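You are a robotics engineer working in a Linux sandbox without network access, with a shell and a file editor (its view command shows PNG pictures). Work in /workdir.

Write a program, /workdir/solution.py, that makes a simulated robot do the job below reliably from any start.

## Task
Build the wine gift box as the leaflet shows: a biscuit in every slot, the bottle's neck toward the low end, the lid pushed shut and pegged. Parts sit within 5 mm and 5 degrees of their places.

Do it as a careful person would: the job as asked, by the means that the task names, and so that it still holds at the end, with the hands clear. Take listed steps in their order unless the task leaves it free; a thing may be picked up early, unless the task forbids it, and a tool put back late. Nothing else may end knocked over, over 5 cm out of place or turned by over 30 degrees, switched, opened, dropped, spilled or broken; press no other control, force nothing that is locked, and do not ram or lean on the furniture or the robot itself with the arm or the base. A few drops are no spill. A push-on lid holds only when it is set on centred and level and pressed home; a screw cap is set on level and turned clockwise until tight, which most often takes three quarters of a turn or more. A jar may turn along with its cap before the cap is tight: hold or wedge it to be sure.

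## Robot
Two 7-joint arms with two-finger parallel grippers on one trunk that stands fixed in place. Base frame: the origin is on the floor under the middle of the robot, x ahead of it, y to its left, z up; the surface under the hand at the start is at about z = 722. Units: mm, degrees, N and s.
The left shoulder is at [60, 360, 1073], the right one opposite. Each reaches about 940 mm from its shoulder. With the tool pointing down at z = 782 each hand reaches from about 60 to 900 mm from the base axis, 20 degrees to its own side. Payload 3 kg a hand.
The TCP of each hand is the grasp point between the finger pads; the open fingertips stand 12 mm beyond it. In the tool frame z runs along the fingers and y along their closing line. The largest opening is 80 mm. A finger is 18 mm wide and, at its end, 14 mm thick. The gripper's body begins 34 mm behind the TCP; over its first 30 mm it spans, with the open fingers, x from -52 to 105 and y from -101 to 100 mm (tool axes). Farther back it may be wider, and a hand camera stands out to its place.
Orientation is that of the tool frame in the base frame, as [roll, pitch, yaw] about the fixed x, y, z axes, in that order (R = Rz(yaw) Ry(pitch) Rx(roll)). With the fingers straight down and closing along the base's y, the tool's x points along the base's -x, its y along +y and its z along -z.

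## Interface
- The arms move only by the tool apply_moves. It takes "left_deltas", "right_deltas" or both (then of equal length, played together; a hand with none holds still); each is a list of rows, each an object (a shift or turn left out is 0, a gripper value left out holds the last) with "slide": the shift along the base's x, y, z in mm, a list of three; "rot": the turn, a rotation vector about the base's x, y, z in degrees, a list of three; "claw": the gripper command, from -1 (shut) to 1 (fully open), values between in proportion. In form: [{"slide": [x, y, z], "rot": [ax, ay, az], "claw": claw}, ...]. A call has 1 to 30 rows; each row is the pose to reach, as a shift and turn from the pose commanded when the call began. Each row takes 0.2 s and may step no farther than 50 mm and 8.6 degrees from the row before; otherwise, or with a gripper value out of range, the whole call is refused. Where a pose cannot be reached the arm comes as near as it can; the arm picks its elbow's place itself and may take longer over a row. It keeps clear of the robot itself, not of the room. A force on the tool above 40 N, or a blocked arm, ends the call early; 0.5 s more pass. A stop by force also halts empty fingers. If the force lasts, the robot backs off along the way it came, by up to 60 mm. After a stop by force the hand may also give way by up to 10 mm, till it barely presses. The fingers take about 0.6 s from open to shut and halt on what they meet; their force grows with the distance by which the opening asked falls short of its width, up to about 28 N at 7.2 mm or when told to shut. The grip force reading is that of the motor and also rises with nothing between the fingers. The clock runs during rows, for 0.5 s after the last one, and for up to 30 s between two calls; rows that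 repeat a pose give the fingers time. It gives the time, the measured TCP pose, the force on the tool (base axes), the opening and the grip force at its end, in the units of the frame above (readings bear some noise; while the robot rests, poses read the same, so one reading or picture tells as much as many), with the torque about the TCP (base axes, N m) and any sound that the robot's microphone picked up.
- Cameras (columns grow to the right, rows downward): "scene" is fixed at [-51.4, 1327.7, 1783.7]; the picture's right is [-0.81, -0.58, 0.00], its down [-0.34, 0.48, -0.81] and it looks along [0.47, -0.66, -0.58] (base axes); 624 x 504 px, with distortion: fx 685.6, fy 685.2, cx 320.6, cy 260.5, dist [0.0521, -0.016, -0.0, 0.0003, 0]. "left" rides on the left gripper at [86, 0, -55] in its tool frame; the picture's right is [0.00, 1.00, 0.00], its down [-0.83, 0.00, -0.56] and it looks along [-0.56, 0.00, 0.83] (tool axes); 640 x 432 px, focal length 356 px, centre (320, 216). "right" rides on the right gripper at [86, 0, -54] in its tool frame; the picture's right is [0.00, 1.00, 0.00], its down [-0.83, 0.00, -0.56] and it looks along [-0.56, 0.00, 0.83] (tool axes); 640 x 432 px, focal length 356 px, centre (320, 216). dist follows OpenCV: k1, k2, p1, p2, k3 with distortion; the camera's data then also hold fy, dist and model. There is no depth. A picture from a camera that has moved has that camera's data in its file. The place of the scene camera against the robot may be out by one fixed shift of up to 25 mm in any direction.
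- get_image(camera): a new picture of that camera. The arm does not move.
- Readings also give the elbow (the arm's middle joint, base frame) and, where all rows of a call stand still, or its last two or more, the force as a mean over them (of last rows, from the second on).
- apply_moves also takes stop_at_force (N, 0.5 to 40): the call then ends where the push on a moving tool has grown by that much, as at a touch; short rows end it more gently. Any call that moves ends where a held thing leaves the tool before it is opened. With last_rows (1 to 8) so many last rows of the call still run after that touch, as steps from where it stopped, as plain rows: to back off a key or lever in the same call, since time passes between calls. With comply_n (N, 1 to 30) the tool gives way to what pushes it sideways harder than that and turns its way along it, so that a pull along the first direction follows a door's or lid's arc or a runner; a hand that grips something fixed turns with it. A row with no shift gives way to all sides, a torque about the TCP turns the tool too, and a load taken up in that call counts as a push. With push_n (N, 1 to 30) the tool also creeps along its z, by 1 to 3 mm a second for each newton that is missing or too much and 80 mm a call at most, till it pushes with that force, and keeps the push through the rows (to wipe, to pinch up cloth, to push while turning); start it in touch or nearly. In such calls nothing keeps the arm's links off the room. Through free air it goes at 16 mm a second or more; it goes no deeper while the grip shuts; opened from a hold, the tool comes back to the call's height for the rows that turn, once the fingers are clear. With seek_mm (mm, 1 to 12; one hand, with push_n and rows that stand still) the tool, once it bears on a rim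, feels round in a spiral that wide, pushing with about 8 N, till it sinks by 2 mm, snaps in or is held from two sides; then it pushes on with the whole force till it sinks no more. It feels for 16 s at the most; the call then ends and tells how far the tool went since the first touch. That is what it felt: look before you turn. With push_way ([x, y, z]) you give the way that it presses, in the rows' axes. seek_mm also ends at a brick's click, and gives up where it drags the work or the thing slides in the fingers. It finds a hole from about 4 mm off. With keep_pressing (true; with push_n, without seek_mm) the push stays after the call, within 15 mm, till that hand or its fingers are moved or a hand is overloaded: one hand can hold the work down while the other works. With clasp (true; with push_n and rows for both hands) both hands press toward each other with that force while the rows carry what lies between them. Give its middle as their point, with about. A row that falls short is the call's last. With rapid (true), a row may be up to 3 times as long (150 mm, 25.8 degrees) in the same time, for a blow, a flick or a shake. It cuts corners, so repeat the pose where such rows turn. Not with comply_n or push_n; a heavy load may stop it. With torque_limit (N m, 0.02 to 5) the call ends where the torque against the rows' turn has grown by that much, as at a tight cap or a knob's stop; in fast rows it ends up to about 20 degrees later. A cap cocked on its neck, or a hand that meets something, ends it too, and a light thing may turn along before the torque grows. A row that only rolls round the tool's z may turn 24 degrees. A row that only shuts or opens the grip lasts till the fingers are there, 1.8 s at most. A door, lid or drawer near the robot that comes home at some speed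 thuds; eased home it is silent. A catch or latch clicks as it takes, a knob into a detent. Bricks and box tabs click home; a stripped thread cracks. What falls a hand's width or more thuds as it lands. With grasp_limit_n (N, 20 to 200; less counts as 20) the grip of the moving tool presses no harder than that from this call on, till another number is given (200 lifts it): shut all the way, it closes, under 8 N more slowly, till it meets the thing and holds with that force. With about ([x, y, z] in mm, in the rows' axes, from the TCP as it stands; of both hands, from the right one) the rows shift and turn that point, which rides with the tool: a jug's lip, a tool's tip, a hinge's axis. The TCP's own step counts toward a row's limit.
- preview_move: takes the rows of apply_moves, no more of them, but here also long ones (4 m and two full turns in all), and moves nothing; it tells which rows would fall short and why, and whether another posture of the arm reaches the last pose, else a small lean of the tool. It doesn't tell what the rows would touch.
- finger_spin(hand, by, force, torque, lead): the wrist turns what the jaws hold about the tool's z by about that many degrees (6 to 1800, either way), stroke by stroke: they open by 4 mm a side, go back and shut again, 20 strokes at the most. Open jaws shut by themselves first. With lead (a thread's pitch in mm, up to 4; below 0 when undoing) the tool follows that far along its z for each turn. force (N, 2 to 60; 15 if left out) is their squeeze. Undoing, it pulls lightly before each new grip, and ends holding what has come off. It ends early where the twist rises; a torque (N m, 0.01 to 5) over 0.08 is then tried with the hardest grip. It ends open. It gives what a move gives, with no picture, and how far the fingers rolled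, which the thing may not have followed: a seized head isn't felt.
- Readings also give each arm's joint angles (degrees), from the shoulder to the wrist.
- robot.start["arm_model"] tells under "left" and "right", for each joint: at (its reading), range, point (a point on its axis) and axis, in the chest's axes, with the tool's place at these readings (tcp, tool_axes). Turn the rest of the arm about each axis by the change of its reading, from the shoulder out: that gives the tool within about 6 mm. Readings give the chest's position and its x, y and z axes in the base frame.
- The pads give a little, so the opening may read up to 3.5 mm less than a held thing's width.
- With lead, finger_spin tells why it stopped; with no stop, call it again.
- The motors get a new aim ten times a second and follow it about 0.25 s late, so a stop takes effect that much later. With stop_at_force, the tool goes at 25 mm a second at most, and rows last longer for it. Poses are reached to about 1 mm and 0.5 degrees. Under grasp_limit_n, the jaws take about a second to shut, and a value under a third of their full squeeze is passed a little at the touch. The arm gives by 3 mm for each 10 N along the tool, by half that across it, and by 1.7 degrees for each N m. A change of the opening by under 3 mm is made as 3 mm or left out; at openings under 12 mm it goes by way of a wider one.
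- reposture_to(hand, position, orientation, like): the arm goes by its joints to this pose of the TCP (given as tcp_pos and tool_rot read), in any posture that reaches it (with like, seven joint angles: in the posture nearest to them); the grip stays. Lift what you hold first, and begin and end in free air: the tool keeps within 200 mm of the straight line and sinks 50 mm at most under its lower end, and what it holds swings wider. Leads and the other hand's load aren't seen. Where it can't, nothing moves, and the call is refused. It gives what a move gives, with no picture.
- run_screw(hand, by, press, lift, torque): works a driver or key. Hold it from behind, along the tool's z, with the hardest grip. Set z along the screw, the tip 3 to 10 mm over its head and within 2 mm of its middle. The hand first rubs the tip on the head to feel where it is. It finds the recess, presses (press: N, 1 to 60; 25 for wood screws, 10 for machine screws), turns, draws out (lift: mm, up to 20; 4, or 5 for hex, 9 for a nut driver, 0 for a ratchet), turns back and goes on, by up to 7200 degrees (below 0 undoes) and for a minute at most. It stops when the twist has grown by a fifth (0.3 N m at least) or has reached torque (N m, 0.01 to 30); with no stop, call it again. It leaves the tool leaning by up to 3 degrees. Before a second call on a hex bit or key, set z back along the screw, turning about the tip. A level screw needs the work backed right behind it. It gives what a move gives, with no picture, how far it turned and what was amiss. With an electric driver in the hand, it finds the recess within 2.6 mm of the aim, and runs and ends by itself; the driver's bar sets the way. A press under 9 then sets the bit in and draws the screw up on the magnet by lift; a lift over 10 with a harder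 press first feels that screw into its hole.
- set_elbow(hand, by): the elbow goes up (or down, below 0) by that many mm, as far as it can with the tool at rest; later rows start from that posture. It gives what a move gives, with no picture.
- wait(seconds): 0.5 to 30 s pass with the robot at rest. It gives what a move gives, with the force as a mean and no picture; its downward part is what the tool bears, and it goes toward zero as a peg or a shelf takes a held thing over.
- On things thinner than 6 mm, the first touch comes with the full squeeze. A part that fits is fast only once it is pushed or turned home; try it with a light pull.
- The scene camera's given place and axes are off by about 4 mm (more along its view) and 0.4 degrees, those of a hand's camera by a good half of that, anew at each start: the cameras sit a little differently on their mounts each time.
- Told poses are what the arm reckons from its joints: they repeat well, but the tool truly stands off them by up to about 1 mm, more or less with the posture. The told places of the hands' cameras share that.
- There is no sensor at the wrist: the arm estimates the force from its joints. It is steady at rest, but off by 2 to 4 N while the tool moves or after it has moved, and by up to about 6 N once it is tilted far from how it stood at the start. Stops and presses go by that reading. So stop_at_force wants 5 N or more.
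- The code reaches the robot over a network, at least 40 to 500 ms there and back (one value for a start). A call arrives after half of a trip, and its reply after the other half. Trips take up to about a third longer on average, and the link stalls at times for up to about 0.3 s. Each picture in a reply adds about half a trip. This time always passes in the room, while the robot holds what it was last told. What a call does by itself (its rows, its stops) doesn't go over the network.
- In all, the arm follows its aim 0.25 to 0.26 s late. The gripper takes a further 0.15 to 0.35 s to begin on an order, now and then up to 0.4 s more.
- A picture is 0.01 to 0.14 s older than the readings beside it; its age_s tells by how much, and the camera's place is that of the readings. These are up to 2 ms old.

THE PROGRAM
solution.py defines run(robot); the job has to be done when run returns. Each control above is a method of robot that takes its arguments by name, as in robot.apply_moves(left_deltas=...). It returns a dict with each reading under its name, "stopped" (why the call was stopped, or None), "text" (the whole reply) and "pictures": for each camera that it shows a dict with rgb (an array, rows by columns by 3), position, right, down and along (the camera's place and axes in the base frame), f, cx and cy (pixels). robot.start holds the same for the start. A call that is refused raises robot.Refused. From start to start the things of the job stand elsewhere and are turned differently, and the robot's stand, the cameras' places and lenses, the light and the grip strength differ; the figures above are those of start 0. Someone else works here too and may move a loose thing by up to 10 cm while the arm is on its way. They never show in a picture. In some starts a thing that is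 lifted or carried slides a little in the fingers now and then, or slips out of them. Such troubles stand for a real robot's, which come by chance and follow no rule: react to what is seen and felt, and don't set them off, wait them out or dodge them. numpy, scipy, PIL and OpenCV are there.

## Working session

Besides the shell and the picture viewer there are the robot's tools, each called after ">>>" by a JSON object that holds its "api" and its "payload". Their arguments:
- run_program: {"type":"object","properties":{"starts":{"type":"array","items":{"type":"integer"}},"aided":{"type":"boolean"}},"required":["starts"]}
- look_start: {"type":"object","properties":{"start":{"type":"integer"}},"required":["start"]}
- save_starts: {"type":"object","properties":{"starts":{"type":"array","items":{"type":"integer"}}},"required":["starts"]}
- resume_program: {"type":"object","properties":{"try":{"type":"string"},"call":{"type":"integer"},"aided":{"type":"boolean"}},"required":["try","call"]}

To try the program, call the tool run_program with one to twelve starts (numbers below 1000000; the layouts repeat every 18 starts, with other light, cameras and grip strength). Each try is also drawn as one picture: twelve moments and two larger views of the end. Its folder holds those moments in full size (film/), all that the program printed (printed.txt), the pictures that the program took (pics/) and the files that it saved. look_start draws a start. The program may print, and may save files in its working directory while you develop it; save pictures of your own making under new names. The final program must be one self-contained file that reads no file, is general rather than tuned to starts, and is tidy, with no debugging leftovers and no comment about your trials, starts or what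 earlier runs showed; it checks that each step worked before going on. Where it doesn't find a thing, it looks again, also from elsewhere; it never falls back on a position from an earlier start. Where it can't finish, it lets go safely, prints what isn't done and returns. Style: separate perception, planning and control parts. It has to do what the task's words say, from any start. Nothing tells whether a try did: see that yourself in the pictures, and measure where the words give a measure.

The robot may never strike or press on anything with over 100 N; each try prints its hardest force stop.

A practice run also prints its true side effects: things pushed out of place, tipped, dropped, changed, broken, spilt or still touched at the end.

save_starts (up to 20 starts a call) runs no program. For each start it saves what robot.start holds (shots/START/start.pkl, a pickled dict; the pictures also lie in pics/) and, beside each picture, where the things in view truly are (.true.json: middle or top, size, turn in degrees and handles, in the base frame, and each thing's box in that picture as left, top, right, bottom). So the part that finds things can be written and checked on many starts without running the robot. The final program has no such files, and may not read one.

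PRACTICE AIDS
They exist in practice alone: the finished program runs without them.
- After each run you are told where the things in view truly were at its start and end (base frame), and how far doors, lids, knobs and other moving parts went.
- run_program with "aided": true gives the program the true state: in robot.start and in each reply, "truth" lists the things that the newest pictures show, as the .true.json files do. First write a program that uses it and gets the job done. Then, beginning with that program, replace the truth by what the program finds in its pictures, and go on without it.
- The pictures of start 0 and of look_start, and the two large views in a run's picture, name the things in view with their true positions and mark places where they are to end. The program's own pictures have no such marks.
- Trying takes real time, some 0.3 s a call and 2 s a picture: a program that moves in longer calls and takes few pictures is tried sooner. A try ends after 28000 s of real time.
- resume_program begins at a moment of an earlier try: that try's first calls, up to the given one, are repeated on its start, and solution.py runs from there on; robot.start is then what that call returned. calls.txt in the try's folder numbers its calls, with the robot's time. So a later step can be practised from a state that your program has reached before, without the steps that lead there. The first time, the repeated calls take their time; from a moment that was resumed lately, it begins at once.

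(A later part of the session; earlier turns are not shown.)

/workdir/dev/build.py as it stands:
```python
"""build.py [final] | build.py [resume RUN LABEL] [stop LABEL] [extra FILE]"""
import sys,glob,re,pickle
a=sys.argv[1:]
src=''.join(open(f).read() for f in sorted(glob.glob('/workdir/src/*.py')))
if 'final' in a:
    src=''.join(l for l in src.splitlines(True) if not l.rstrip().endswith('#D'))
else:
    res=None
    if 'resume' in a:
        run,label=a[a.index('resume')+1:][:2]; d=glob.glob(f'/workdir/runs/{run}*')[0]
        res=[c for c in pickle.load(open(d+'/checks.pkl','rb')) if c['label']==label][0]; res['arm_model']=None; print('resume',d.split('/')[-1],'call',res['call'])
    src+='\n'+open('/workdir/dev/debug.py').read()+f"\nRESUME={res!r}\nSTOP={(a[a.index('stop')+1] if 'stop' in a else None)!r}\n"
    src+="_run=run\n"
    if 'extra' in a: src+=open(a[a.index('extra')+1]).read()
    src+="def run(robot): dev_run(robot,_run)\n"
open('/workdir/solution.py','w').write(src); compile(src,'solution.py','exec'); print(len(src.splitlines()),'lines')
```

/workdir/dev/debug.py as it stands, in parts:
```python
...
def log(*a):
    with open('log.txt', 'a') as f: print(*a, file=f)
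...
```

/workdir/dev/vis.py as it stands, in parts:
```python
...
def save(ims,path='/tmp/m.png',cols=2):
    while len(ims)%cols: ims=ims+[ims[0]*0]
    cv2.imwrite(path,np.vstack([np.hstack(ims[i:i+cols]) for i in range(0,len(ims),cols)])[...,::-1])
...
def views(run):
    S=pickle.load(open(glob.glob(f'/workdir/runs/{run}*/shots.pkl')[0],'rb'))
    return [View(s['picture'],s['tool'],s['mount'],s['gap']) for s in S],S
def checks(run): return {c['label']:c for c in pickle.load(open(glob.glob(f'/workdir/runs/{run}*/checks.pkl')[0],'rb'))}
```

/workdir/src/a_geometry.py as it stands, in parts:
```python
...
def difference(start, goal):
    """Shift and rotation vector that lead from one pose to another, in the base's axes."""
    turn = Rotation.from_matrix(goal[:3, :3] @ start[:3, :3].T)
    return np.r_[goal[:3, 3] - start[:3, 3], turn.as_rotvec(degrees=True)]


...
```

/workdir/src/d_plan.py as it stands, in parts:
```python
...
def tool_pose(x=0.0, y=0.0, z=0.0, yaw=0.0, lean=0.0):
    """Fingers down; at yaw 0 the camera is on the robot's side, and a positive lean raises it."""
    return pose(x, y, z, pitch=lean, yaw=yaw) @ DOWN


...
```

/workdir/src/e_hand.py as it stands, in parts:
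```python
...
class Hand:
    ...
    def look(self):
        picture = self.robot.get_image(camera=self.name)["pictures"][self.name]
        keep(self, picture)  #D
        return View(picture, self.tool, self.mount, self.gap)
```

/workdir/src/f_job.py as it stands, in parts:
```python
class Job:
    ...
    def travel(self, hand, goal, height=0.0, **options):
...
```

View /tmp/m.png

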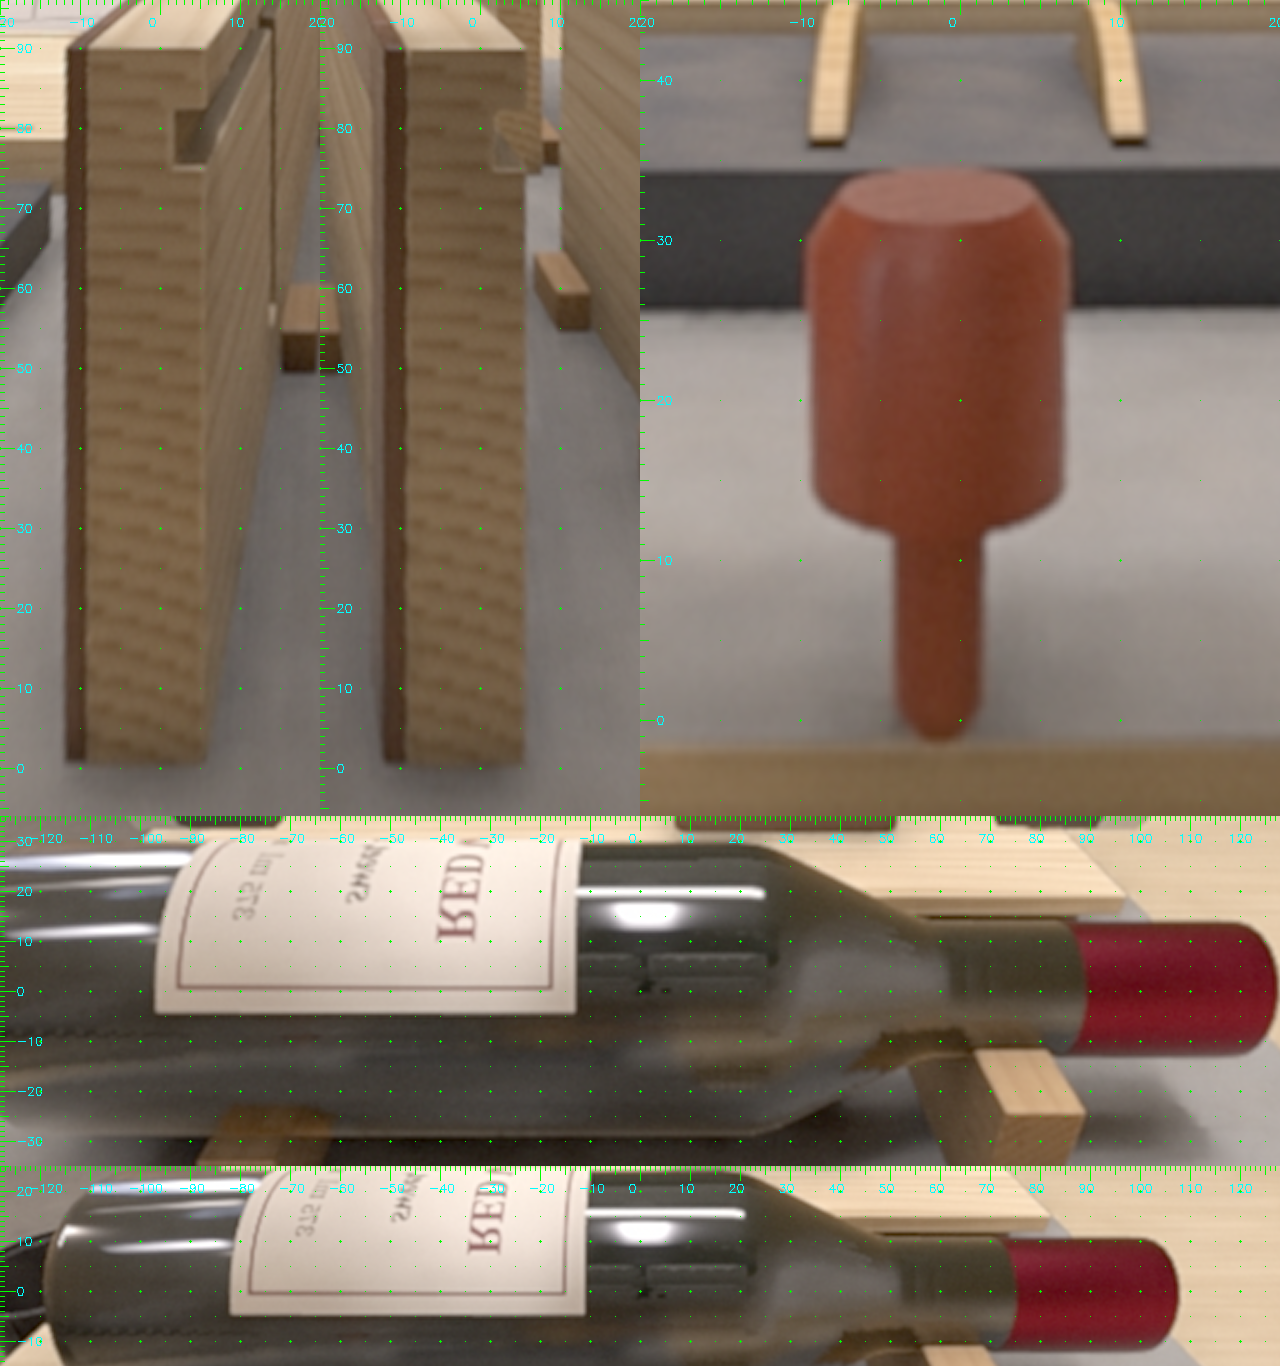

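View /tmp/m2.png

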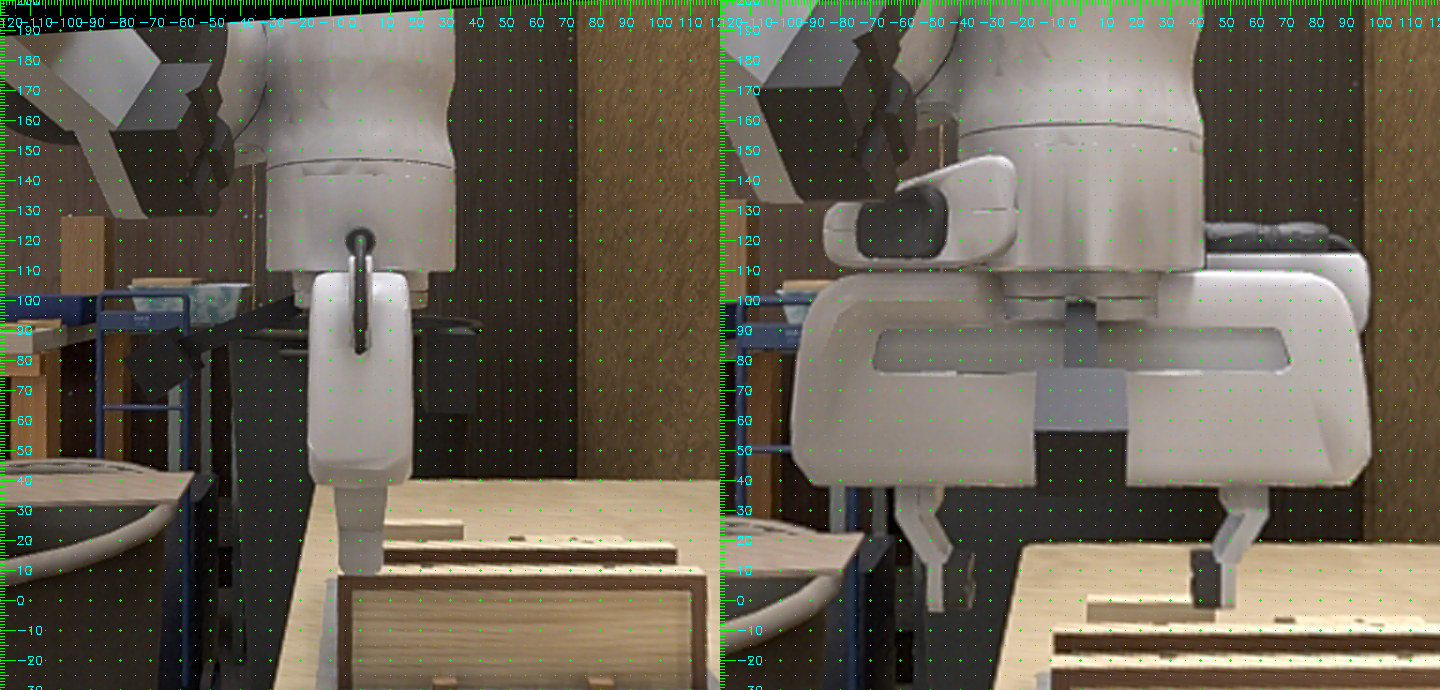

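```bash
cd /workdir
cat > /tmp/x.py <<'EOF'
def _run(robot):
    job=Job(robot)
    job.travel(job.right, tool_pose(430,-330,1000))
    h=job.left
    for x,y,z,yaw,lean in [(620,450,1020,0,22),(620,50,1020,0,22)]:
        job.travel(h,tool_pose(x,y,z,yaw,lean)); h.look()
    job.travel(h,tool_pose(640,200,900,0,10)); h.look()
    def pv(h,goals):
        rows=[{"slide":s[:3].tolist(),"rot":s[3:].tolist()} for s in (difference(h.tool,g) for g in goals)]
        r=robot.preview_move(**{h.name+"_deltas":rows}); log({k:v for k,v in r.items() if k not in('pictures','truth')})
    pv(h,[tool_pose(675,135,763),tool_pose(830,105,765,90,25)])
    pv(h,[tool_pose(675,135,763),tool_pose(830,105,765,90,0),tool_pose(700,105,765,90,0)])
    pv(h,[tool_pose(675,135,763,170)])
    pv(job.right,[tool_pose(717,135,930,78,-30)])
EOF
python3 dev/build.py extra /tmp/x.py
```

```text
1003 lines
```

>>> {"api": "run_program", "payload": {"starts": [0,1,2,4,5,6,7,9,11,13,15,17], "aided": true}}

```text
start 0: the program ran to its end; ended at 15 s after 11 calls; force stops 0; side effects: none; picture: runs/011_start0/film.png
truly, at the start (base frame, mm): beech biscuit middle [675.0, 305.0, 749.0], turned 0.0 degrees; beech biscuit middle [675.0, 271.0, 749.0], turned 0.0 degrees; beech biscuit middle [675.0, 237.0, 749.0], turned 0.0 degrees; beech biscuit middle [675.0, 203.0, 749.0], turned 0.0 degrees; beech biscuit middle [675.0, 169.0, 749.0], turned 0.0 degrees; beech biscuit middle [675.0, 135.0, 749.0], turned 0.0 degrees; trimmed box side middle [725.0, 384.0, 779.0], turned 0.0 degrees; trimmed box side middle [725.0, 439.0, 779.0], turned 0.0 degrees; tall box end middle [650.0, 498.0, 779.0], turned 0.0 degrees; low box end middle [800.0, 498.0, 771.0], turned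 0.0 degrees; walnut body yoke middle [650.0, 555.0, 754.0], turned 0.0 degrees; walnut neck yoke middle [800.0, 555.0, 761.0], turned 0.0 degrees; small wine bottle middle [725.0, -25.0, 769.0], turned 0.0 degrees; thin pine lid middle [725.0, -145.0, 759.0], turned 0.0 degrees; red lid peg middle [673.0, 56.0, 750.0], turned 46.0 degrees; gift box parts board middle [725.0, 190.0, 743.0], turned -90.0 degrees
truly, at the end (base frame, mm): beech biscuit middle [675.0, 305.0, 749.0], turned 0.0 degrees; beech biscuit middle [675.0, 271.0, 749.0], turned 0.0 degrees; beech biscuit middle [675.0, 237.0, 749.0], turned 0.0 degrees; beech biscuit middle [675.0, 203.0, 749.0], turned 0.0 degrees; beech biscuit middle [675.0, 169.0, 749.0], turned 0.0 degrees; beech biscuit middle [675.0, 135.0, 749.0], turned 0.0 degrees; trimmed box side middle [725.0, 384.0, 779.0], turned 0.0 degrees; trimmed box side middle [725.0, 439.0, 779.0], turned 0.0 degrees; tall box end middle [650.0, 498.0, 779.0], turned 0.0 degrees; low box end middle [800.0, 498.0, 771.0], turned 0.0 degrees; walnut body yoke middle [650.0, 555.0, 754.0], turned 0.0 degrees; walnut neck yoke middle [800.0, 555.0, 761.0], turned 0.0 degrees; small wine bottle middle [725.0, -25.0, 769.0], turned 0.0 degrees; thin pine lid middle [725.0, -145.0, 759.0], turned 0.0 degrees; red lid peg middle [673.0, 56.0, 750.0], turned 46.0 degrees; gift box parts board middle [725.0, 190.0, 743.0], turned -90.0 degrees
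real 11 calls 11 pictures 3

start 1: the program ran to its end; ended at 13 s after 11 calls; force stops 0; side effects: none; picture: runs/011_start1/film.png
truly, at the start (base frame, mm): beech biscuit middle [675.0, 305.0, 749.0], turned 0.0 degrees; beech biscuit middle [675.0, 271.0, 749.0], turned 0.0 degrees; beech biscuit middle [675.0, 237.0, 749.0], turned 0.0 degrees; beech biscuit middle [675.0, 203.0, 749.0], turned 0.0 degrees; beech biscuit middle [675.0, 169.0, 749.0], turned 0.0 degrees; beech biscuit middle [675.0, 135.0, 749.0], turned 0.0 degrees; trimmed box side middle [725.0, 384.0, 779.0], turned 0.0 degrees; trimmed box side middle [725.0, 439.0, 779.0], turned 0.0 degrees; tall box end middle [650.0, 498.0, 779.0], turned 0.0 degrees; low box end middle [800.0, 498.0, 771.0], turned 0.0 degrees; walnut body yoke middle [650.0, 555.0, 754.0], turned 0.0 degrees; walnut neck yoke middle [800.0, 555.0, 761.0], turned 0.0 degrees; small wine bottle middle [725.0, -25.0, 769.0], turned 0.0 degrees; thin pine lid middle [725.0, -145.0, 759.0], turned 0.0 degrees; red lid peg middle [569.0, 295.0, 750.0], turned 144.0 degrees
truly, at the end (base frame, mm): beech biscuit middle [675.0, 305.0, 749.0], turned 0.0 degrees; beech biscuit middle [675.0, 271.0, 749.0], turned 0.0 degrees; beech biscuit middle [675.0, 237.0, 749.0], turned 0.0 degrees; beech biscuit middle [675.0, 203.0, 749.0], turned 0.0 degrees; beech biscuit middle [675.0, 169.0, 749.0], turned 0.0 degrees; beech biscuit middle [675.0, 135.0, 749.0], turned 0.0 degrees; trimmed box side middle [725.0, 384.0, 779.0], turned 0.0 degrees; trimmed box side middle [725.0, 439.0, 779.0], turned 0.0 degrees; tall box end middle [650.0, 498.0, 779.0], turned 0.0 degrees; low box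 end middle [800.0, 498.0, 771.0], turned 0.0 degrees; walnut body yoke middle [650.0, 555.0, 754.0], turned 0.0 degrees; walnut neck yoke middle [800.0, 555.0, 761.0], turned 0.0 degrees; small wine bottle middle [725.0, -25.0, 769.0], turned 0.0 degrees; thin pine lid middle [725.0, -145.0, 759.0], turned 0.0 degrees; red lid peg middle [569.0, 295.0, 750.0], turned 144.0 degrees; gift box parts board middle [725.0, 190.0, 743.0], turned -90.0 degrees
real 11 calls 11 pictures 3

start 2: the program ran to its end; ended at 13 s after 11 calls; force stops 0; side effects: none; picture: runs/011_start2/film.png
truly, at the start (base frame, mm): beech biscuit middle [675.0, 305.0, 749.0], turned 0.0 degrees; beech biscuit middle [675.0, 271.0, 749.0], turned 0.0 degrees; beech biscuit middle [675.0, 237.0, 749.0], turned 0.0 degrees; beech biscuit middle [675.0, 203.0, 749.0], turned 0.0 degrees; beech biscuit middle [675.0, 169.0, 749.0], turned 0.0 degrees; beech biscuit middle [675.0, 135.0, 749.0], turned 0.0 degrees; trimmed box side middle [725.0, 384.0, 779.0], turned 0.0 degrees; trimmed box side middle [725.0, 439.0, 779.0], turned 0.0 degrees; tall box end middle [650.0, 498.0, 779.0], turned 0.0 degrees; low box end middle [800.0, 498.0, 771.0], turned 0.0 degrees; walnut body yoke middle [650.0, 555.0, 754.0], turned 0.0 degrees; walnut neck yoke middle [800.0, 555.0, 761.0], turned 0.0 degrees; small wine bottle middle [725.0, -25.0, 769.0], turned 0.0 degrees; thin pine lid middle [725.0, -145.0, 759.0], turned 0.0 degrees; red lid peg middle [883.0, 151.0, 750.0], turned 0.0 degrees
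truly, at the end (base frame, mm): beech biscuit middle [675.0, 305.0, 749.0], turned 0.0 degrees; beech biscuit middle [675.0, 271.0, 749.0], turned 0.0 degrees; beech biscuit middle [675.0, 237.0, 749.0], turned 0.0 degrees; beech biscuit middle [675.0, 203.0, 749.0], turned 0.0 degrees; beech biscuit middle [675.0, 169.0, 749.0], turned 0.0 degrees; beech biscuit middle [675.0, 135.0, 749.0], turned 0.0 degrees; trimmed box side middle [725.0, 384.0, 779.0], turned 0.0 degrees; trimmed box side middle [725.0, 439.0, 779.0], turned 0.0 degrees; tall box end middle [650.0, 498.0, 779.0], turned 0.0 degrees; low box end middle [800.0, 498.0, 771.0], turned 0.0 degrees; walnut body yoke middle [650.0, 555.0, 754.0], turned 0.0 degrees; walnut neck yoke middle [800.0, 555.0, 761.0], turned 0.0 degrees; small wine bottle middle [725.0, -25.0, 769.0], turned 0.0 degrees; thin pine lid middle [725.0, -145.0, 759.0], turned 0.0 degrees; red lid peg middle [883.0, 151.0, 750.0], turned 0.0 degrees; gift box parts board middle [725.0, 190.0, 743.0], turned -90.0 degrees
real 10 calls 11 pictures 3

start 4: the program ran to its end; ended at 16 s after 11 calls; force stops 0; side effects: none; picture: runs/011_start4/film.png
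truly, at the start (base frame, mm): beech biscuit middle [675.0, 305.0, 749.0], turned 0.0 degrees; beech biscuit middle [675.0, 271.0, 749.0], turned 0.0 degrees; beech biscuit middle [675.0, 237.0, 749.0], turned 0.0 degrees; beech biscuit middle [675.0, 203.0, 749.0], turned 0.0 degrees; beech biscuit middle [675.0, 169.0, 749.0], turned 0.0 degrees; beech biscuit middle [675.0, 135.0, 749.0], turned 0.0 degrees; trimmed box side middle [725.0, 384.0, 779.0], turned 0.0 degrees; trimmed box side middle [725.0, 439.0, 779.0], turned 0.0 degrees; tall box end middle [650.0, 498.0, 779.0], turned 0.0 degrees; low box end middle [800.0, 498.0, 771.0], turned 0.0 degrees; walnut body yoke middle [650.0, 555.0, 754.0], turned 0.0 degrees; walnut neck yoke middle [800.0, 555.0, 761.0], turned 0.0 degrees; small wine bottle middle [725.0, -25.0, 769.0], turned 0.0 degrees; thin pine lid middle [725.0, -145.0, 759.0], turned 0.0 degrees; red lid peg middle [561.0, 213.0, 738.0], turned -6.0 degrees; gift box parts board middle [725.0, 190.0, 743.0], turned -90.0 degrees
truly, at the end (base frame, mm): beech biscuit middle [675.0, 305.0, 749.0], turned 0.0 degrees; beech biscuit middle [675.0, 271.0, 749.0], turned 0.0 degrees; beech biscuit middle [675.0, 237.0, 749.0], turned 0.0 degrees; beech biscuit middle [675.0, 203.0, 749.0], turned 0.0 degrees; beech biscuit middle [675.0, 169.0, 749.0], turned 0.0 degrees; beech biscuit middle [675.0, 135.0, 749.0], turned 0.0 degrees; trimmed box side middle [725.0, 384.0, 779.0], turned 0.0 degrees; trimmed box side middle [725.0, 439.0, 779.0], turned 0.0 degrees; tall box end middle [650.0, 498.0, 779.0], turned 0.0 degrees; low box end middle [800.0, 498.0, 771.0], turned 0.0 degrees; walnut neck yoke middle [800.0, 555.0,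 761.0], turned 0.0 degrees; small wine bottle middle [725.0, -25.0, 769.0], turned 0.0 degrees; thin pine lid middle [725.0, -145.0, 759.0], turned 0.0 degrees; red lid peg middle [561.0, 213.0, 738.0], turned -6.0 degrees; gift box parts board middle [725.0, 190.0, 743.0], turned -90.0 degrees; slotted box bottom middle [800.0, 190.0, 743.0], turned -90.0 degrees
real 11 calls 11 pictures 3

start 5: the program ran to its end; ended at 15 s after 11 calls; force stops 0; side effects: none; picture: runs/011_start5/film.png
truly, at the start (base frame, mm): beech biscuit middle [675.0, 305.0, 749.0], turned 0.0 degrees; beech biscuit middle [675.0, 271.0, 749.0], turned 0.0 degrees; beech biscuit middle [675.0, 237.0, 749.0], turned 0.0 degrees; beech biscuit middle [675.0, 203.0, 749.0], turned 0.0 degrees; beech biscuit middle [675.0, 169.0, 749.0], turned 0.0 degrees; beech biscuit middle [675.0, 135.0, 749.0], turned 0.0 degrees; trimmed box side middle [725.0, 384.0, 779.0], turned 0.0 degrees; trimmed box side middle [725.0, 439.0, 779.0], turned 0.0 degrees; tall box end middle [650.0, 498.0, 779.0], turned 0.0 degrees; low box end middle [800.0, 498.0, 771.0], turned 0.0 degrees; walnut body yoke middle [650.0, 555.0, 754.0], turned 0.0 degrees; walnut neck yoke middle [800.0, 555.0, 761.0], turned 0.0 degrees; small wine bottle middle [725.0, -25.0, 769.0], turned 0.0 degrees; thin pine lid middle [725.0, -145.0, 759.0], turned 0.0 degrees; red lid peg middle [594.0, 239.0, 750.0], turned -139.0 degrees; plywood offcut middle [102.0, 850.0, 749.0], turned 3.0 degrees
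truly, at the end (base frame, mm): beech biscuit middle [675.0, 305.0, 749.0], turned 0.0 degrees; beech biscuit middle [675.0, 271.0, 749.0], turned 0.0 degrees; beech biscuit middle [675.0, 237.0, 749.0], turned 0.0 degrees; beech biscuit middle [675.0, 203.0, 749.0], turned 0.0 degrees; beech biscuit middle [675.0, 169.0, 749.0], turned 0.0 degrees; beech biscuit middle [675.0, 135.0, 749.0], turned 0.0 degrees; trimmed box side middle [725.0, 384.0, 779.0], turned 0.0 degrees; trimmed box side middle [725.0, 439.0, 779.0], turned 0.0 degrees; tall box end middle [650.0, 498.0, 779.0], turned 0.0 degrees; low box end middle [800.0, 498.0, 771.0], turned 0.0 degrees; walnut body yoke middle [650.0, 555.0, 754.0], turned 0.0 degrees; walnut neck yoke middle [800.0, 555.0, 761.0], turned 0.0 degrees; small wine bottle middle [725.0, -25.0, 769.0], turned 0.0 degrees; thin pine lid middle [725.0, -145.0, 759.0], turned 0.0 degrees; red lid peg middle [594.0, 239.0, 750.0], turned -139.0 degrees; gift box parts board middle [725.0, 190.0, 743.0], turned -90.0 degrees
real 11 calls 11 pictures 3

start 6: the program ran to its end; ended at 17 s after 11 calls; force stops 0; side effects: none; picture: runs/011_start6/film.png
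truly, at the start (base frame, mm): beech biscuit middle [675.0, 305.0, 749.0], turned 0.0 degrees; beech biscuit middle [675.0, 271.0, 749.0], turned 0.0 degrees; beech biscuit middle [675.0, 237.0, 749.0], turned 0.0 degrees; beech biscuit middle [675.0, 203.0, 749.0], turned 0.0 degrees; beech biscuit middle [675.0, 169.0, 749.0], turned 0.0 degrees; beech biscuit middle [675.0, 135.0, 749.0], turned 0.0 degrees; trimmed box side middle [725.0, 384.0, 779.0], turned 0.0 degrees; trimmed box side middle [725.0, 439.0, 779.0], turned 0.0 degrees; tall box end middle [650.0, 498.0, 779.0], turned 0.0 degrees; low box end middle [800.0, 498.0, 771.0], turned 0.0 degrees; walnut body yoke middle [650.0, 555.0, 754.0], turned 0.0 degrees; walnut neck yoke middle [800.0, 555.0, 761.0], turned 0.0 degrees; small wine bottle middle [725.0, -25.0, 769.0], turned 0.0 degrees; thin pine lid middle [725.0, -145.0, 759.0], turned 0.0 degrees; red lid peg middle [619.0, 156.0, 750.0], turned -57.0 degrees; gift box parts board middle [725.0, 190.0, 743.0], turned -90.0 degrees
truly, at the end (base frame, mm): beech biscuit middle [675.0, 305.0, 749.0], turned 0.0 degrees; beech biscuit middle [675.0, 271.0, 749.0], turned 0.0 degrees; beech biscuit middle [675.0, 237.0, 749.0], turned 0.0 degrees; beech biscuit middle [675.0, 203.0, 749.0], turned 0.0 degrees; beech biscuit middle [675.0, 169.0, 749.0], turned 0.0 degrees; beech biscuit middle [675.0, 135.0, 749.0], turned 0.0 degrees; trimmed box side middle [725.0, 384.0, 779.0], turned 0.0 degrees; trimmed box side middle [725.0, 439.0, 779.0], turned 0.0 degrees; tall box end middle [650.0, 498.0, 779.0], turned 0.0 degrees; low box end middle [800.0, 498.0, 771.0], turned 0.0 degrees; walnut body yoke middle [650.0, 555.0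, 754.0], turned 0.0 degrees; walnut neck yoke middle [800.0, 555.0, 761.0], turned 0.0 degrees; small wine bottle middle [725.0, -25.0, 769.0], turned 0.0 degrees; thin pine lid middle [725.0, -145.0, 759.0], turned 0.0 degrees; red lid peg middle [619.0, 156.0, 750.0], turned -57.0 degrees; gift box parts board middle [725.0, 190.0, 743.0], turned -90.0 degrees
real 12 calls 11 pictures 3

start 7: the program ran to its end; ended at 15 s after 11 calls; force stops 0; side effects: none; picture: runs/011_start7/film.png
truly, at the start (base frame, mm): beech biscuit middle [675.0, 305.0, 749.0], turned 0.0 degrees; beech biscuit middle [675.0, 271.0, 749.0], turned 0.0 degrees; beech biscuit middle [675.0, 237.0, 749.0], turned 0.0 degrees; beech biscuit middle [675.0, 203.0, 749.0], turned 0.0 degrees; beech biscuit middle [675.0, 169.0, 749.0], turned 0.0 degrees; beech biscuit middle [675.0, 135.0, 749.0], turned 0.0 degrees; trimmed box side middle [725.0, 384.0, 779.0], turned 0.0 degrees; trimmed box side middle [725.0, 439.0, 779.0], turned 0.0 degrees; tall box end middle [650.0, 498.0, 779.0], turned 0.0 degrees; low box end middle [800.0, 498.0, 771.0], turned 0.0 degrees; walnut body yoke middle [650.0, 555.0, 754.0], turned 0.0 degrees; walnut neck yoke middle [800.0, 555.0, 761.0], turned 0.0 degrees; small wine bottle middle [725.0, -25.0, 769.0], turned 0.0 degrees; thin pine lid middle [725.0, -145.0, 759.0], turned 0.0 degrees; red lid peg middle [560.0, 193.0, 738.0], turned -136.0 degrees; gift box parts board middle [725.0, 190.0, 743.0], turned -90.0 degrees
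truly, at the end (base frame, mm): beech biscuit middle [675.0, 305.0, 749.0], turned 0.0 degrees; beech biscuit middle [675.0, 271.0, 749.0], turned 0.0 degrees; beech biscuit middle [675.0, 237.0, 749.0], turned 0.0 degrees; beech biscuit middle [675.0, 203.0, 749.0], turned 0.0 degrees; beech biscuit middle [675.0, 169.0, 749.0], turned 0.0 degrees; beech biscuit middle [675.0, 135.0, 749.0], turned 0.0 degrees; trimmed box side middle [725.0, 384.0, 779.0], turned 0.0 degrees; trimmed box side middle [725.0, 439.0, 779.0], turned 0.0 degrees; tall box end middle [650.0, 498.0, 779.0], turned 0.0 degrees; low box end middle [800.0, 498.0, 771.0], turned 0.0 degrees; walnut body yoke middle [650.0, 555.0, 754.0], turned 0.0 degrees; walnut neck yoke middle [800.0, 555.0, 761.0], turned 0.0 degrees; small wine bottle middle [725.0, -25.0, 769.0], turned 0.0 degrees; thin pine lid middle [725.0, -145.0, 759.0], turned 0.0 degrees; red lid peg middle [560.0, 193.0, 738.0], turned -136.0 degrees; gift box parts board middle [725.0, 190.0, 743.0], turned -90.0 degrees
real 12 calls 11 pictures 3

start 9: the program ran to its end; ended at 13 s after 11 calls; force stops 0; side effects: none; picture: runs/011_start9/film.png
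truly, at the start (base frame, mm): beech biscuit middle [675.0, 305.0, 749.0], turned 0.0 degrees; beech biscuit middle [675.0, 271.0, 749.0], turned 0.0 degrees; beech biscuit middle [675.0, 237.0, 749.0], turned 0.0 degrees; beech biscuit middle [675.0, 203.0, 749.0], turned 0.0 degrees; beech biscuit middle [675.0, 169.0, 749.0], turned 0.0 degrees; beech biscuit middle [675.0, 135.0, 749.0], turned 0.0 degrees; trimmed box side middle [725.0, 384.0, 779.0], turned 0.0 degrees; trimmed box side middle [725.0, 439.0, 779.0], turned 0.0 degrees; tall box end middle [650.0, 498.0, 779.0], turned 0.0 degrees; low box end middle [800.0, 498.0, 771.0], turned 0.0 degrees; walnut body yoke middle [650.0, 555.0, 754.0], turned 0.0 degrees; walnut neck yoke middle [800.0, 555.0, 761.0], turned 0.0 degrees; small wine bottle middle [725.0, -25.0, 769.0], turned 0.0 degrees; thin pine lid middle [725.0, -145.0, 759.0], turned 0.0 degrees; red lid peg middle [625.0, 122.0, 750.0], turned 6.0 degrees
truly, at the end (base frame, mm): beech biscuit middle [675.0, 305.0, 749.0], turned 0.0 degrees; beech biscuit middle [675.0, 271.0, 749.0], turned 0.0 degrees; beech biscuit middle [675.0, 237.0, 749.0], turned 0.0 degrees; beech biscuit middle [675.0, 203.0, 749.0], turned 0.0 degrees; beech biscuit middle [675.0, 169.0, 749.0], turned 0.0 degrees; beech biscuit middle [675.0, 135.0, 749.0], turned 0.0 degrees; trimmed box side middle [725.0, 384.0, 779.0], turned 0.0 degrees; trimmed box side middle [725.0, 439.0, 779.0], turned 0.0 degrees; tall box end middle [650.0, 498.0, 779.0], turned 0.0 degrees; low box end middle [800.0, 498.0, 771.0], turned 0.0 degrees; walnut body yoke middle [650.0, 555.0, 754.0], turned 0.0 degrees; walnut neck yoke middle [800.0, 555.0, 761.0],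 turned 0.0 degrees; small wine bottle middle [725.0, -25.0, 769.0], turned 0.0 degrees; thin pine lid middle [725.0, -145.0, 759.0], turned 0.0 degrees; red lid peg middle [625.0, 122.0, 750.0], turned 6.0 degrees; gift box parts board middle [725.0, 190.0, 743.0], turned -90.0 degrees
real 11 calls 11 pictures 3

start 11: the program ran to its end; ended at 15 s after 11 calls; force stops 0; side effects: none; picture: runs/011_start11/film.png
truly, at the start (base frame, mm): beech biscuit middle [675.0, 305.0, 749.0], turned 0.0 degrees; beech biscuit middle [675.0, 271.0, 749.0], turned 0.0 degrees; beech biscuit middle [675.0, 237.0, 749.0], turned 0.0 degrees; beech biscuit middle [675.0, 203.0, 749.0], turned 0.0 degrees; beech biscuit middle [675.0, 169.0, 749.0], turned 0.0 degrees; beech biscuit middle [675.0, 135.0, 749.0], turned 0.0 degrees; trimmed box side middle [725.0, 384.0, 779.0], turned 0.0 degrees; trimmed box side middle [725.0, 439.0, 779.0], turned 0.0 degrees; tall box end middle [650.0, 498.0, 779.0], turned 0.0 degrees; low box end middle [800.0, 498.0, 771.0], turned 0.0 degrees; walnut body yoke middle [650.0, 555.0, 754.0], turned 0.0 degrees; walnut neck yoke middle [800.0, 555.0, 761.0], turned 0.0 degrees; small wine bottle middle [725.0, -25.0, 769.0], turned 0.0 degrees; thin pine lid middle [725.0, -145.0, 759.0], turned 0.0 degrees; red lid peg middle [571.0, 189.0, 750.0], turned 152.0 degrees; gift box parts board middle [725.0, 190.0, 743.0], turned -90.0 degrees
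truly, at the end (base frame, mm): beech biscuit middle [675.0, 305.0, 749.0], turned 0.0 degrees; beech biscuit middle [675.0, 271.0, 749.0], turned 0.0 degrees; beech biscuit middle [675.0, 237.0, 749.0], turned 0.0 degrees; beech biscuit middle [675.0, 203.0, 749.0], turned 0.0 degrees; beech biscuit middle [675.0, 169.0, 749.0], turned 0.0 degrees; beech biscuit middle [675.0, 135.0, 749.0], turned 0.0 degrees; trimmed box side middle [725.0, 384.0, 779.0], turned 0.0 degrees; trimmed box side middle [725.0, 439.0, 779.0], turned 0.0 degrees; tall box end middle [650.0, 498.0, 779.0], turned 0.0 degrees; low box end middle [800.0, 498.0, 771.0], turned 0.0 degrees; walnut body yoke middle [650.0, 555.0, 754.0], turned 0.0 degrees; walnut neck yoke middle [800.0, 555.0, 761.0], turned 0.0 degrees; small wine bottle middle [725.0, -25.0, 769.0], turned 0.0 degrees; thin pine lid middle [725.0, -145.0, 759.0], turned 0.0 degrees; red lid peg middle [571.0, 189.0, 750.0], turned 152.0 degrees; gift box parts board middle [725.0, 190.0, 743.0], turned -90.0 degrees
real 11 calls 11 pictures 3

start 13: the program ran to its end; ended at 13 s after 11 calls; force stops 0; side effects: none; picture: runs/011_start13/film.png
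truly, at the start (base frame, mm): beech biscuit middle [675.0, 305.0, 749.0], turned 0.0 degrees; beech biscuit middle [675.0, 271.0, 749.0], turned 0.0 degrees; beech biscuit middle [675.0, 237.0, 749.0], turned 0.0 degrees; beech biscuit middle [675.0, 203.0, 749.0], turned 0.0 degrees; beech biscuit middle [675.0, 169.0, 749.0], turned 0.0 degrees; beech biscuit middle [675.0, 135.0, 749.0], turned 0.0 degrees; trimmed box side middle [725.0, 384.0, 779.0], turned 0.0 degrees; trimmed box side middle [725.0, 439.0, 779.0], turned 0.0 degrees; tall box end middle [650.0, 498.0, 779.0], turned 0.0 degrees; low box end middle [800.0, 498.0, 771.0], turned 0.0 degrees; walnut body yoke middle [650.0, 555.0, 754.0], turned 0.0 degrees; walnut neck yoke middle [800.0, 555.0, 761.0], turned 0.0 degrees; small wine bottle middle [725.0, -25.0, 769.0], turned 0.0 degrees; thin pine lid middle [725.0, -145.0, 759.0], turned 0.0 degrees; red lid peg middle [610.0, 72.0, 750.0], turned -28.0 degrees; gift box parts board middle [725.0, 190.0, 743.0], turned -90.0 degrees
truly, at the end (base frame, mm): beech biscuit middle [675.0, 305.0, 749.0], turned 0.0 degrees; beech biscuit middle [675.0, 271.0, 749.0], turned 0.0 degrees; beech biscuit middle [675.0, 237.0, 749.0], turned 0.0 degrees; beech biscuit middle [675.0, 203.0, 749.0], turned 0.0 degrees; beech biscuit middle [675.0, 169.0, 749.0], turned 0.0 degrees; beech biscuit middle [675.0, 135.0, 749.0], turned 0.0 degrees; trimmed box side middle [725.0, 384.0, 779.0], turned 0.0 degrees; trimmed box side middle [725.0, 439.0, 779.0], turned 0.0 degrees; tall box end middle [650.0, 498.0, 779.0], turned 0.0 degrees; low box end middle [800.0, 498.0, 771.0], turned 0.0 degrees; walnut neck yoke middle [800.0, 555.0,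 761.0], turned 0.0 degrees; small wine bottle middle [725.0, -25.0, 769.0], turned 0.0 degrees; thin pine lid middle [725.0, -145.0, 759.0], turned 0.0 degrees; red lid peg middle [610.0, 72.0, 750.0], turned -28.0 degrees; gift box parts board middle [725.0, 190.0, 743.0], turned -90.0 degrees; slotted box bottom middle [800.0, 190.0, 743.0], turned -90.0 degrees
real 11 calls 11 pictures 3

start 15: the program ran to its end; ended at 17 s after 11 calls; force stops 0; side effects: none; picture: runs/011_start15/film.png
truly, at the start (base frame, mm): beech biscuit middle [675.0, 305.0, 749.0], turned 0.0 degrees; beech biscuit middle [675.0, 271.0, 749.0], turned 0.0 degrees; beech biscuit middle [675.0, 237.0, 749.0], turned 0.0 degrees; beech biscuit middle [675.0, 203.0, 749.0], turned 0.0 degrees; beech biscuit middle [675.0, 169.0, 749.0], turned 0.0 degrees; beech biscuit middle [675.0, 135.0, 749.0], turned 0.0 degrees; trimmed box side middle [725.0, 384.0, 779.0], turned 0.0 degrees; trimmed box side middle [725.0, 439.0, 779.0], turned 0.0 degrees; tall box end middle [650.0, 498.0, 779.0], turned 0.0 degrees; low box end middle [800.0, 498.0, 771.0], turned 0.0 degrees; walnut body yoke middle [650.0, 555.0, 754.0], turned 0.0 degrees; walnut neck yoke middle [800.0, 555.0, 761.0], turned 0.0 degrees; small wine bottle middle [725.0, -25.0, 769.0], turned 0.0 degrees; thin pine lid middle [725.0, -145.0, 759.0], turned 0.0 degrees; red lid peg middle [619.0, 262.0, 750.0], turned 11.0 degrees; plywood offcut middle [102.0, 850.0, 749.0], turned 3.0 degrees
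truly, at the end (base frame, mm): beech biscuit middle [675.0, 305.0, 749.0], turned 0.0 degrees; beech biscuit middle [675.0, 271.0, 749.0], turned 0.0 degrees; beech biscuit middle [675.0, 237.0, 749.0], turned 0.0 degrees; beech biscuit middle [675.0, 203.0, 749.0], turned 0.0 degrees; beech biscuit middle [675.0, 169.0, 749.0], turned 0.0 degrees; beech biscuit middle [675.0, 135.0, 749.0], turned 0.0 degrees; trimmed box side middle [725.0, 384.0, 779.0], turned 0.0 degrees; trimmed box side middle [725.0, 439.0, 779.0], turned 0.0 degrees; tall box end middle [650.0, 498.0, 779.0], turned 0.0 degrees; low box end middle [800.0, 498.0, 771.0], turned 0.0 degrees; walnut body yoke middle [650.0, 555.0, 754.0], turned 0.0 degrees; walnut neck yoke middle [800.0, 555.0, 761.0], turned 0.0 degrees; small wine bottle middle [725.0, -25.0, 769.0], turned 0.0 degrees; thin pine lid middle [725.0, -145.0, 759.0], turned 0.0 degrees; red lid peg middle [619.0, 262.0, 750.0], turned 11.0 degrees; gift box parts board middle [725.0, 190.0, 743.0], turned -90.0 degrees
real 11 calls 11 pictures 3

start 17: the program ran to its end; ended at 15 s after 11 calls; force stops 0; side effects: none; picture: runs/011_start17/film.png
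truly, at the start (base frame, mm): beech biscuit middle [675.0, 305.0, 749.0], turned 0.0 degrees; beech biscuit middle [675.0, 271.0, 749.0], turned 0.0 degrees; beech biscuit middle [675.0, 237.0, 749.0], turned 0.0 degrees; beech biscuit middle [675.0, 203.0, 749.0], turned 0.0 degrees; beech biscuit middle [675.0, 169.0, 749.0], turned 0.0 degrees; beech biscuit middle [675.0, 135.0, 749.0], turned 0.0 degrees; trimmed box side middle [725.0, 384.0, 779.0], turned 0.0 degrees; trimmed box side middle [725.0, 439.0, 779.0], turned 0.0 degrees; tall box end middle [650.0, 498.0, 779.0], turned 0.0 degrees; low box end middle [800.0, 498.0, 771.0], turned 0.0 degrees; walnut body yoke middle [650.0, 555.0, 754.0], turned 0.0 degrees; walnut neck yoke middle [800.0, 555.0, 761.0], turned 0.0 degrees; small wine bottle middle [725.0, -25.0, 769.0], turned 0.0 degrees; thin pine lid middle [725.0, -145.0, 759.0], turned 0.0 degrees; red lid peg middle [681.0, 347.0, 750.0], turned 170.0 degrees; gift box parts board middle [725.0, 190.0, 743.0], turned -90.0 degrees
truly, at the end (base frame, mm): beech biscuit middle [675.0, 305.0, 749.0], turned 0.0 degrees; beech biscuit middle [675.0, 271.0, 749.0], turned 0.0 degrees; beech biscuit middle [675.0, 237.0, 749.0], turned 0.0 degrees; beech biscuit middle [675.0, 203.0, 749.0], turned 0.0 degrees; beech biscuit middle [675.0, 169.0, 749.0], turned 0.0 degrees; beech biscuit middle [675.0, 135.0, 749.0], turned 0.0 degrees; trimmed box side middle [725.0, 384.0, 779.0], turned 0.0 degrees; trimmed box side middle [725.0, 439.0, 779.0], turned 0.0 degrees; tall box end middle [650.0, 498.0, 779.0], turned 0.0 degrees; low box end middle [800.0, 498.0, 771.0], turned 0.0 degrees; walnut body yoke middle [650.0, 555.0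, 754.0], turned 0.0 degrees; walnut neck yoke middle [800.0, 555.0, 761.0], turned 0.0 degrees; small wine bottle middle [725.0, -25.0, 769.0], turned 0.0 degrees; thin pine lid middle [725.0, -145.0, 759.0], turned 0.0 degrees; red lid peg middle [681.0, 347.0, 750.0], turned 170.0 degrees; gift box parts board middle [725.0, 190.0, 743.0], turned -90.0 degrees
real 12 calls 11 pictures 3
```

```bash
cd /workdir && grep -v ' n[0-9]' runs/011_start2/log.txt | cut -c1-900; grep ' n[0-9]' runs/011_start2/log.txt | cut -c1-250; cat > /tmp/t.py <<'EOF'
exec(open('/workdir/dev/vis.py').read())
ims=[]
for s in (0,2,7):
    V,S=views(f'011_start{s}')
    ims+= [v.rgb.astype(np.uint8) for v in V]
save(ims,cols=3)
EOF
sed -i "s#runs/{run}\*/shots.pkl')\[0\]#runs/{run}*/shots.pkl' if '_' not in run else f'/workdir/runs/{run}/shots.pkl')[0]#; s#runs/{run}\*/checks.pkl')\[0\]#runs/{run}*/checks.pkl' if '_' not in run else f'/workdir/runs/{run}/checks.pkl')[0]#" dev/vis.py; python3 /tmp/t.py
```

```text
#3 picture 0 left
#5 picture 1 left
#7 picture 2 left
{'stopped': None, 'text': 'every row is in reach', 'every row is in reach': ''}
{'stopped': None, 'text': 'left hand would fall short: row 2 (row 2: the arm is stretched; short by 11.0 mm and 6.0 degrees; another posture of the arm reaches the last pose)', 'left hand would fall short': 'row 2 (row 2: the arm is stretched; short by 11.0 mm and 6.0 degrees; another posture of the arm reaches the last pose)'}
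{'stopped': None, 'text': 'left hand would fall short: row 1 (row 1: joint 7 at its end (1 is at the shoulder); short by 28.0 mm and 31.0 degrees; another posture of the arm reaches the last pose)', 'left hand would fall short': 'row 1 (row 1: joint 7 at its end (1 is at the shoulder); short by 28.0 mm and 31.0 degrees; another posture of the arm reaches the last pose)'}
{'stopped': None, 'text': 'every row is in reach', 'every row is in reach': ''}
#1 t3.0 r n12 [ -50.6 -265.3  -31.6] [ 0.1 -0.1 -0. ]   -> [ 429.8 -330.5  999.9] lag [-0.2 -0.5 -0.1] [180.   -0.1 180. ] F [0.2 0.3 0.2] T [-0.01 -0.15  0.12] gap 80.0 0.0 q4,7 156.0 9.7  
#2 t5.8 l n11 [204.   69.6  -9.4] [-0.1  22.    0.02]   -> [ 619.9  450.3 1019.5] lag [-0.1  0.3 -0.5] [ 179.9  -22.  -180. ] F [-1.  -0.3  0.1] T [-0.32 -0.29 -0.05] gap 80.0 0.0 q4,7 97.7 -7.1  
#4 t9.3 l n14 [   0. -400.    0.] [0. 0. 0.]   -> [ 619.3   49.8 1019.7] lag [-0.7 -0.2 -0.3] [ 179.8  -21.9 -180. ] F [-0.8 -0.1  0.6] T [-0.31 -0.14 -0.01] gap 80.0 0.0 q4,7 78.6 28.1  
#6 t12.6 l n13 [  20.  150. -120.] [ -0. -12.   0.]   -> [639.5 200.  900.1] lag [-0.5  0.   0.1] [-179.9  -10.1  179.9] F [-1.4 -0.9  2.2] T [ 0.1  -0.62  0.12] gap 80.0 0.1 q4,7 107.1 15.5  
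```

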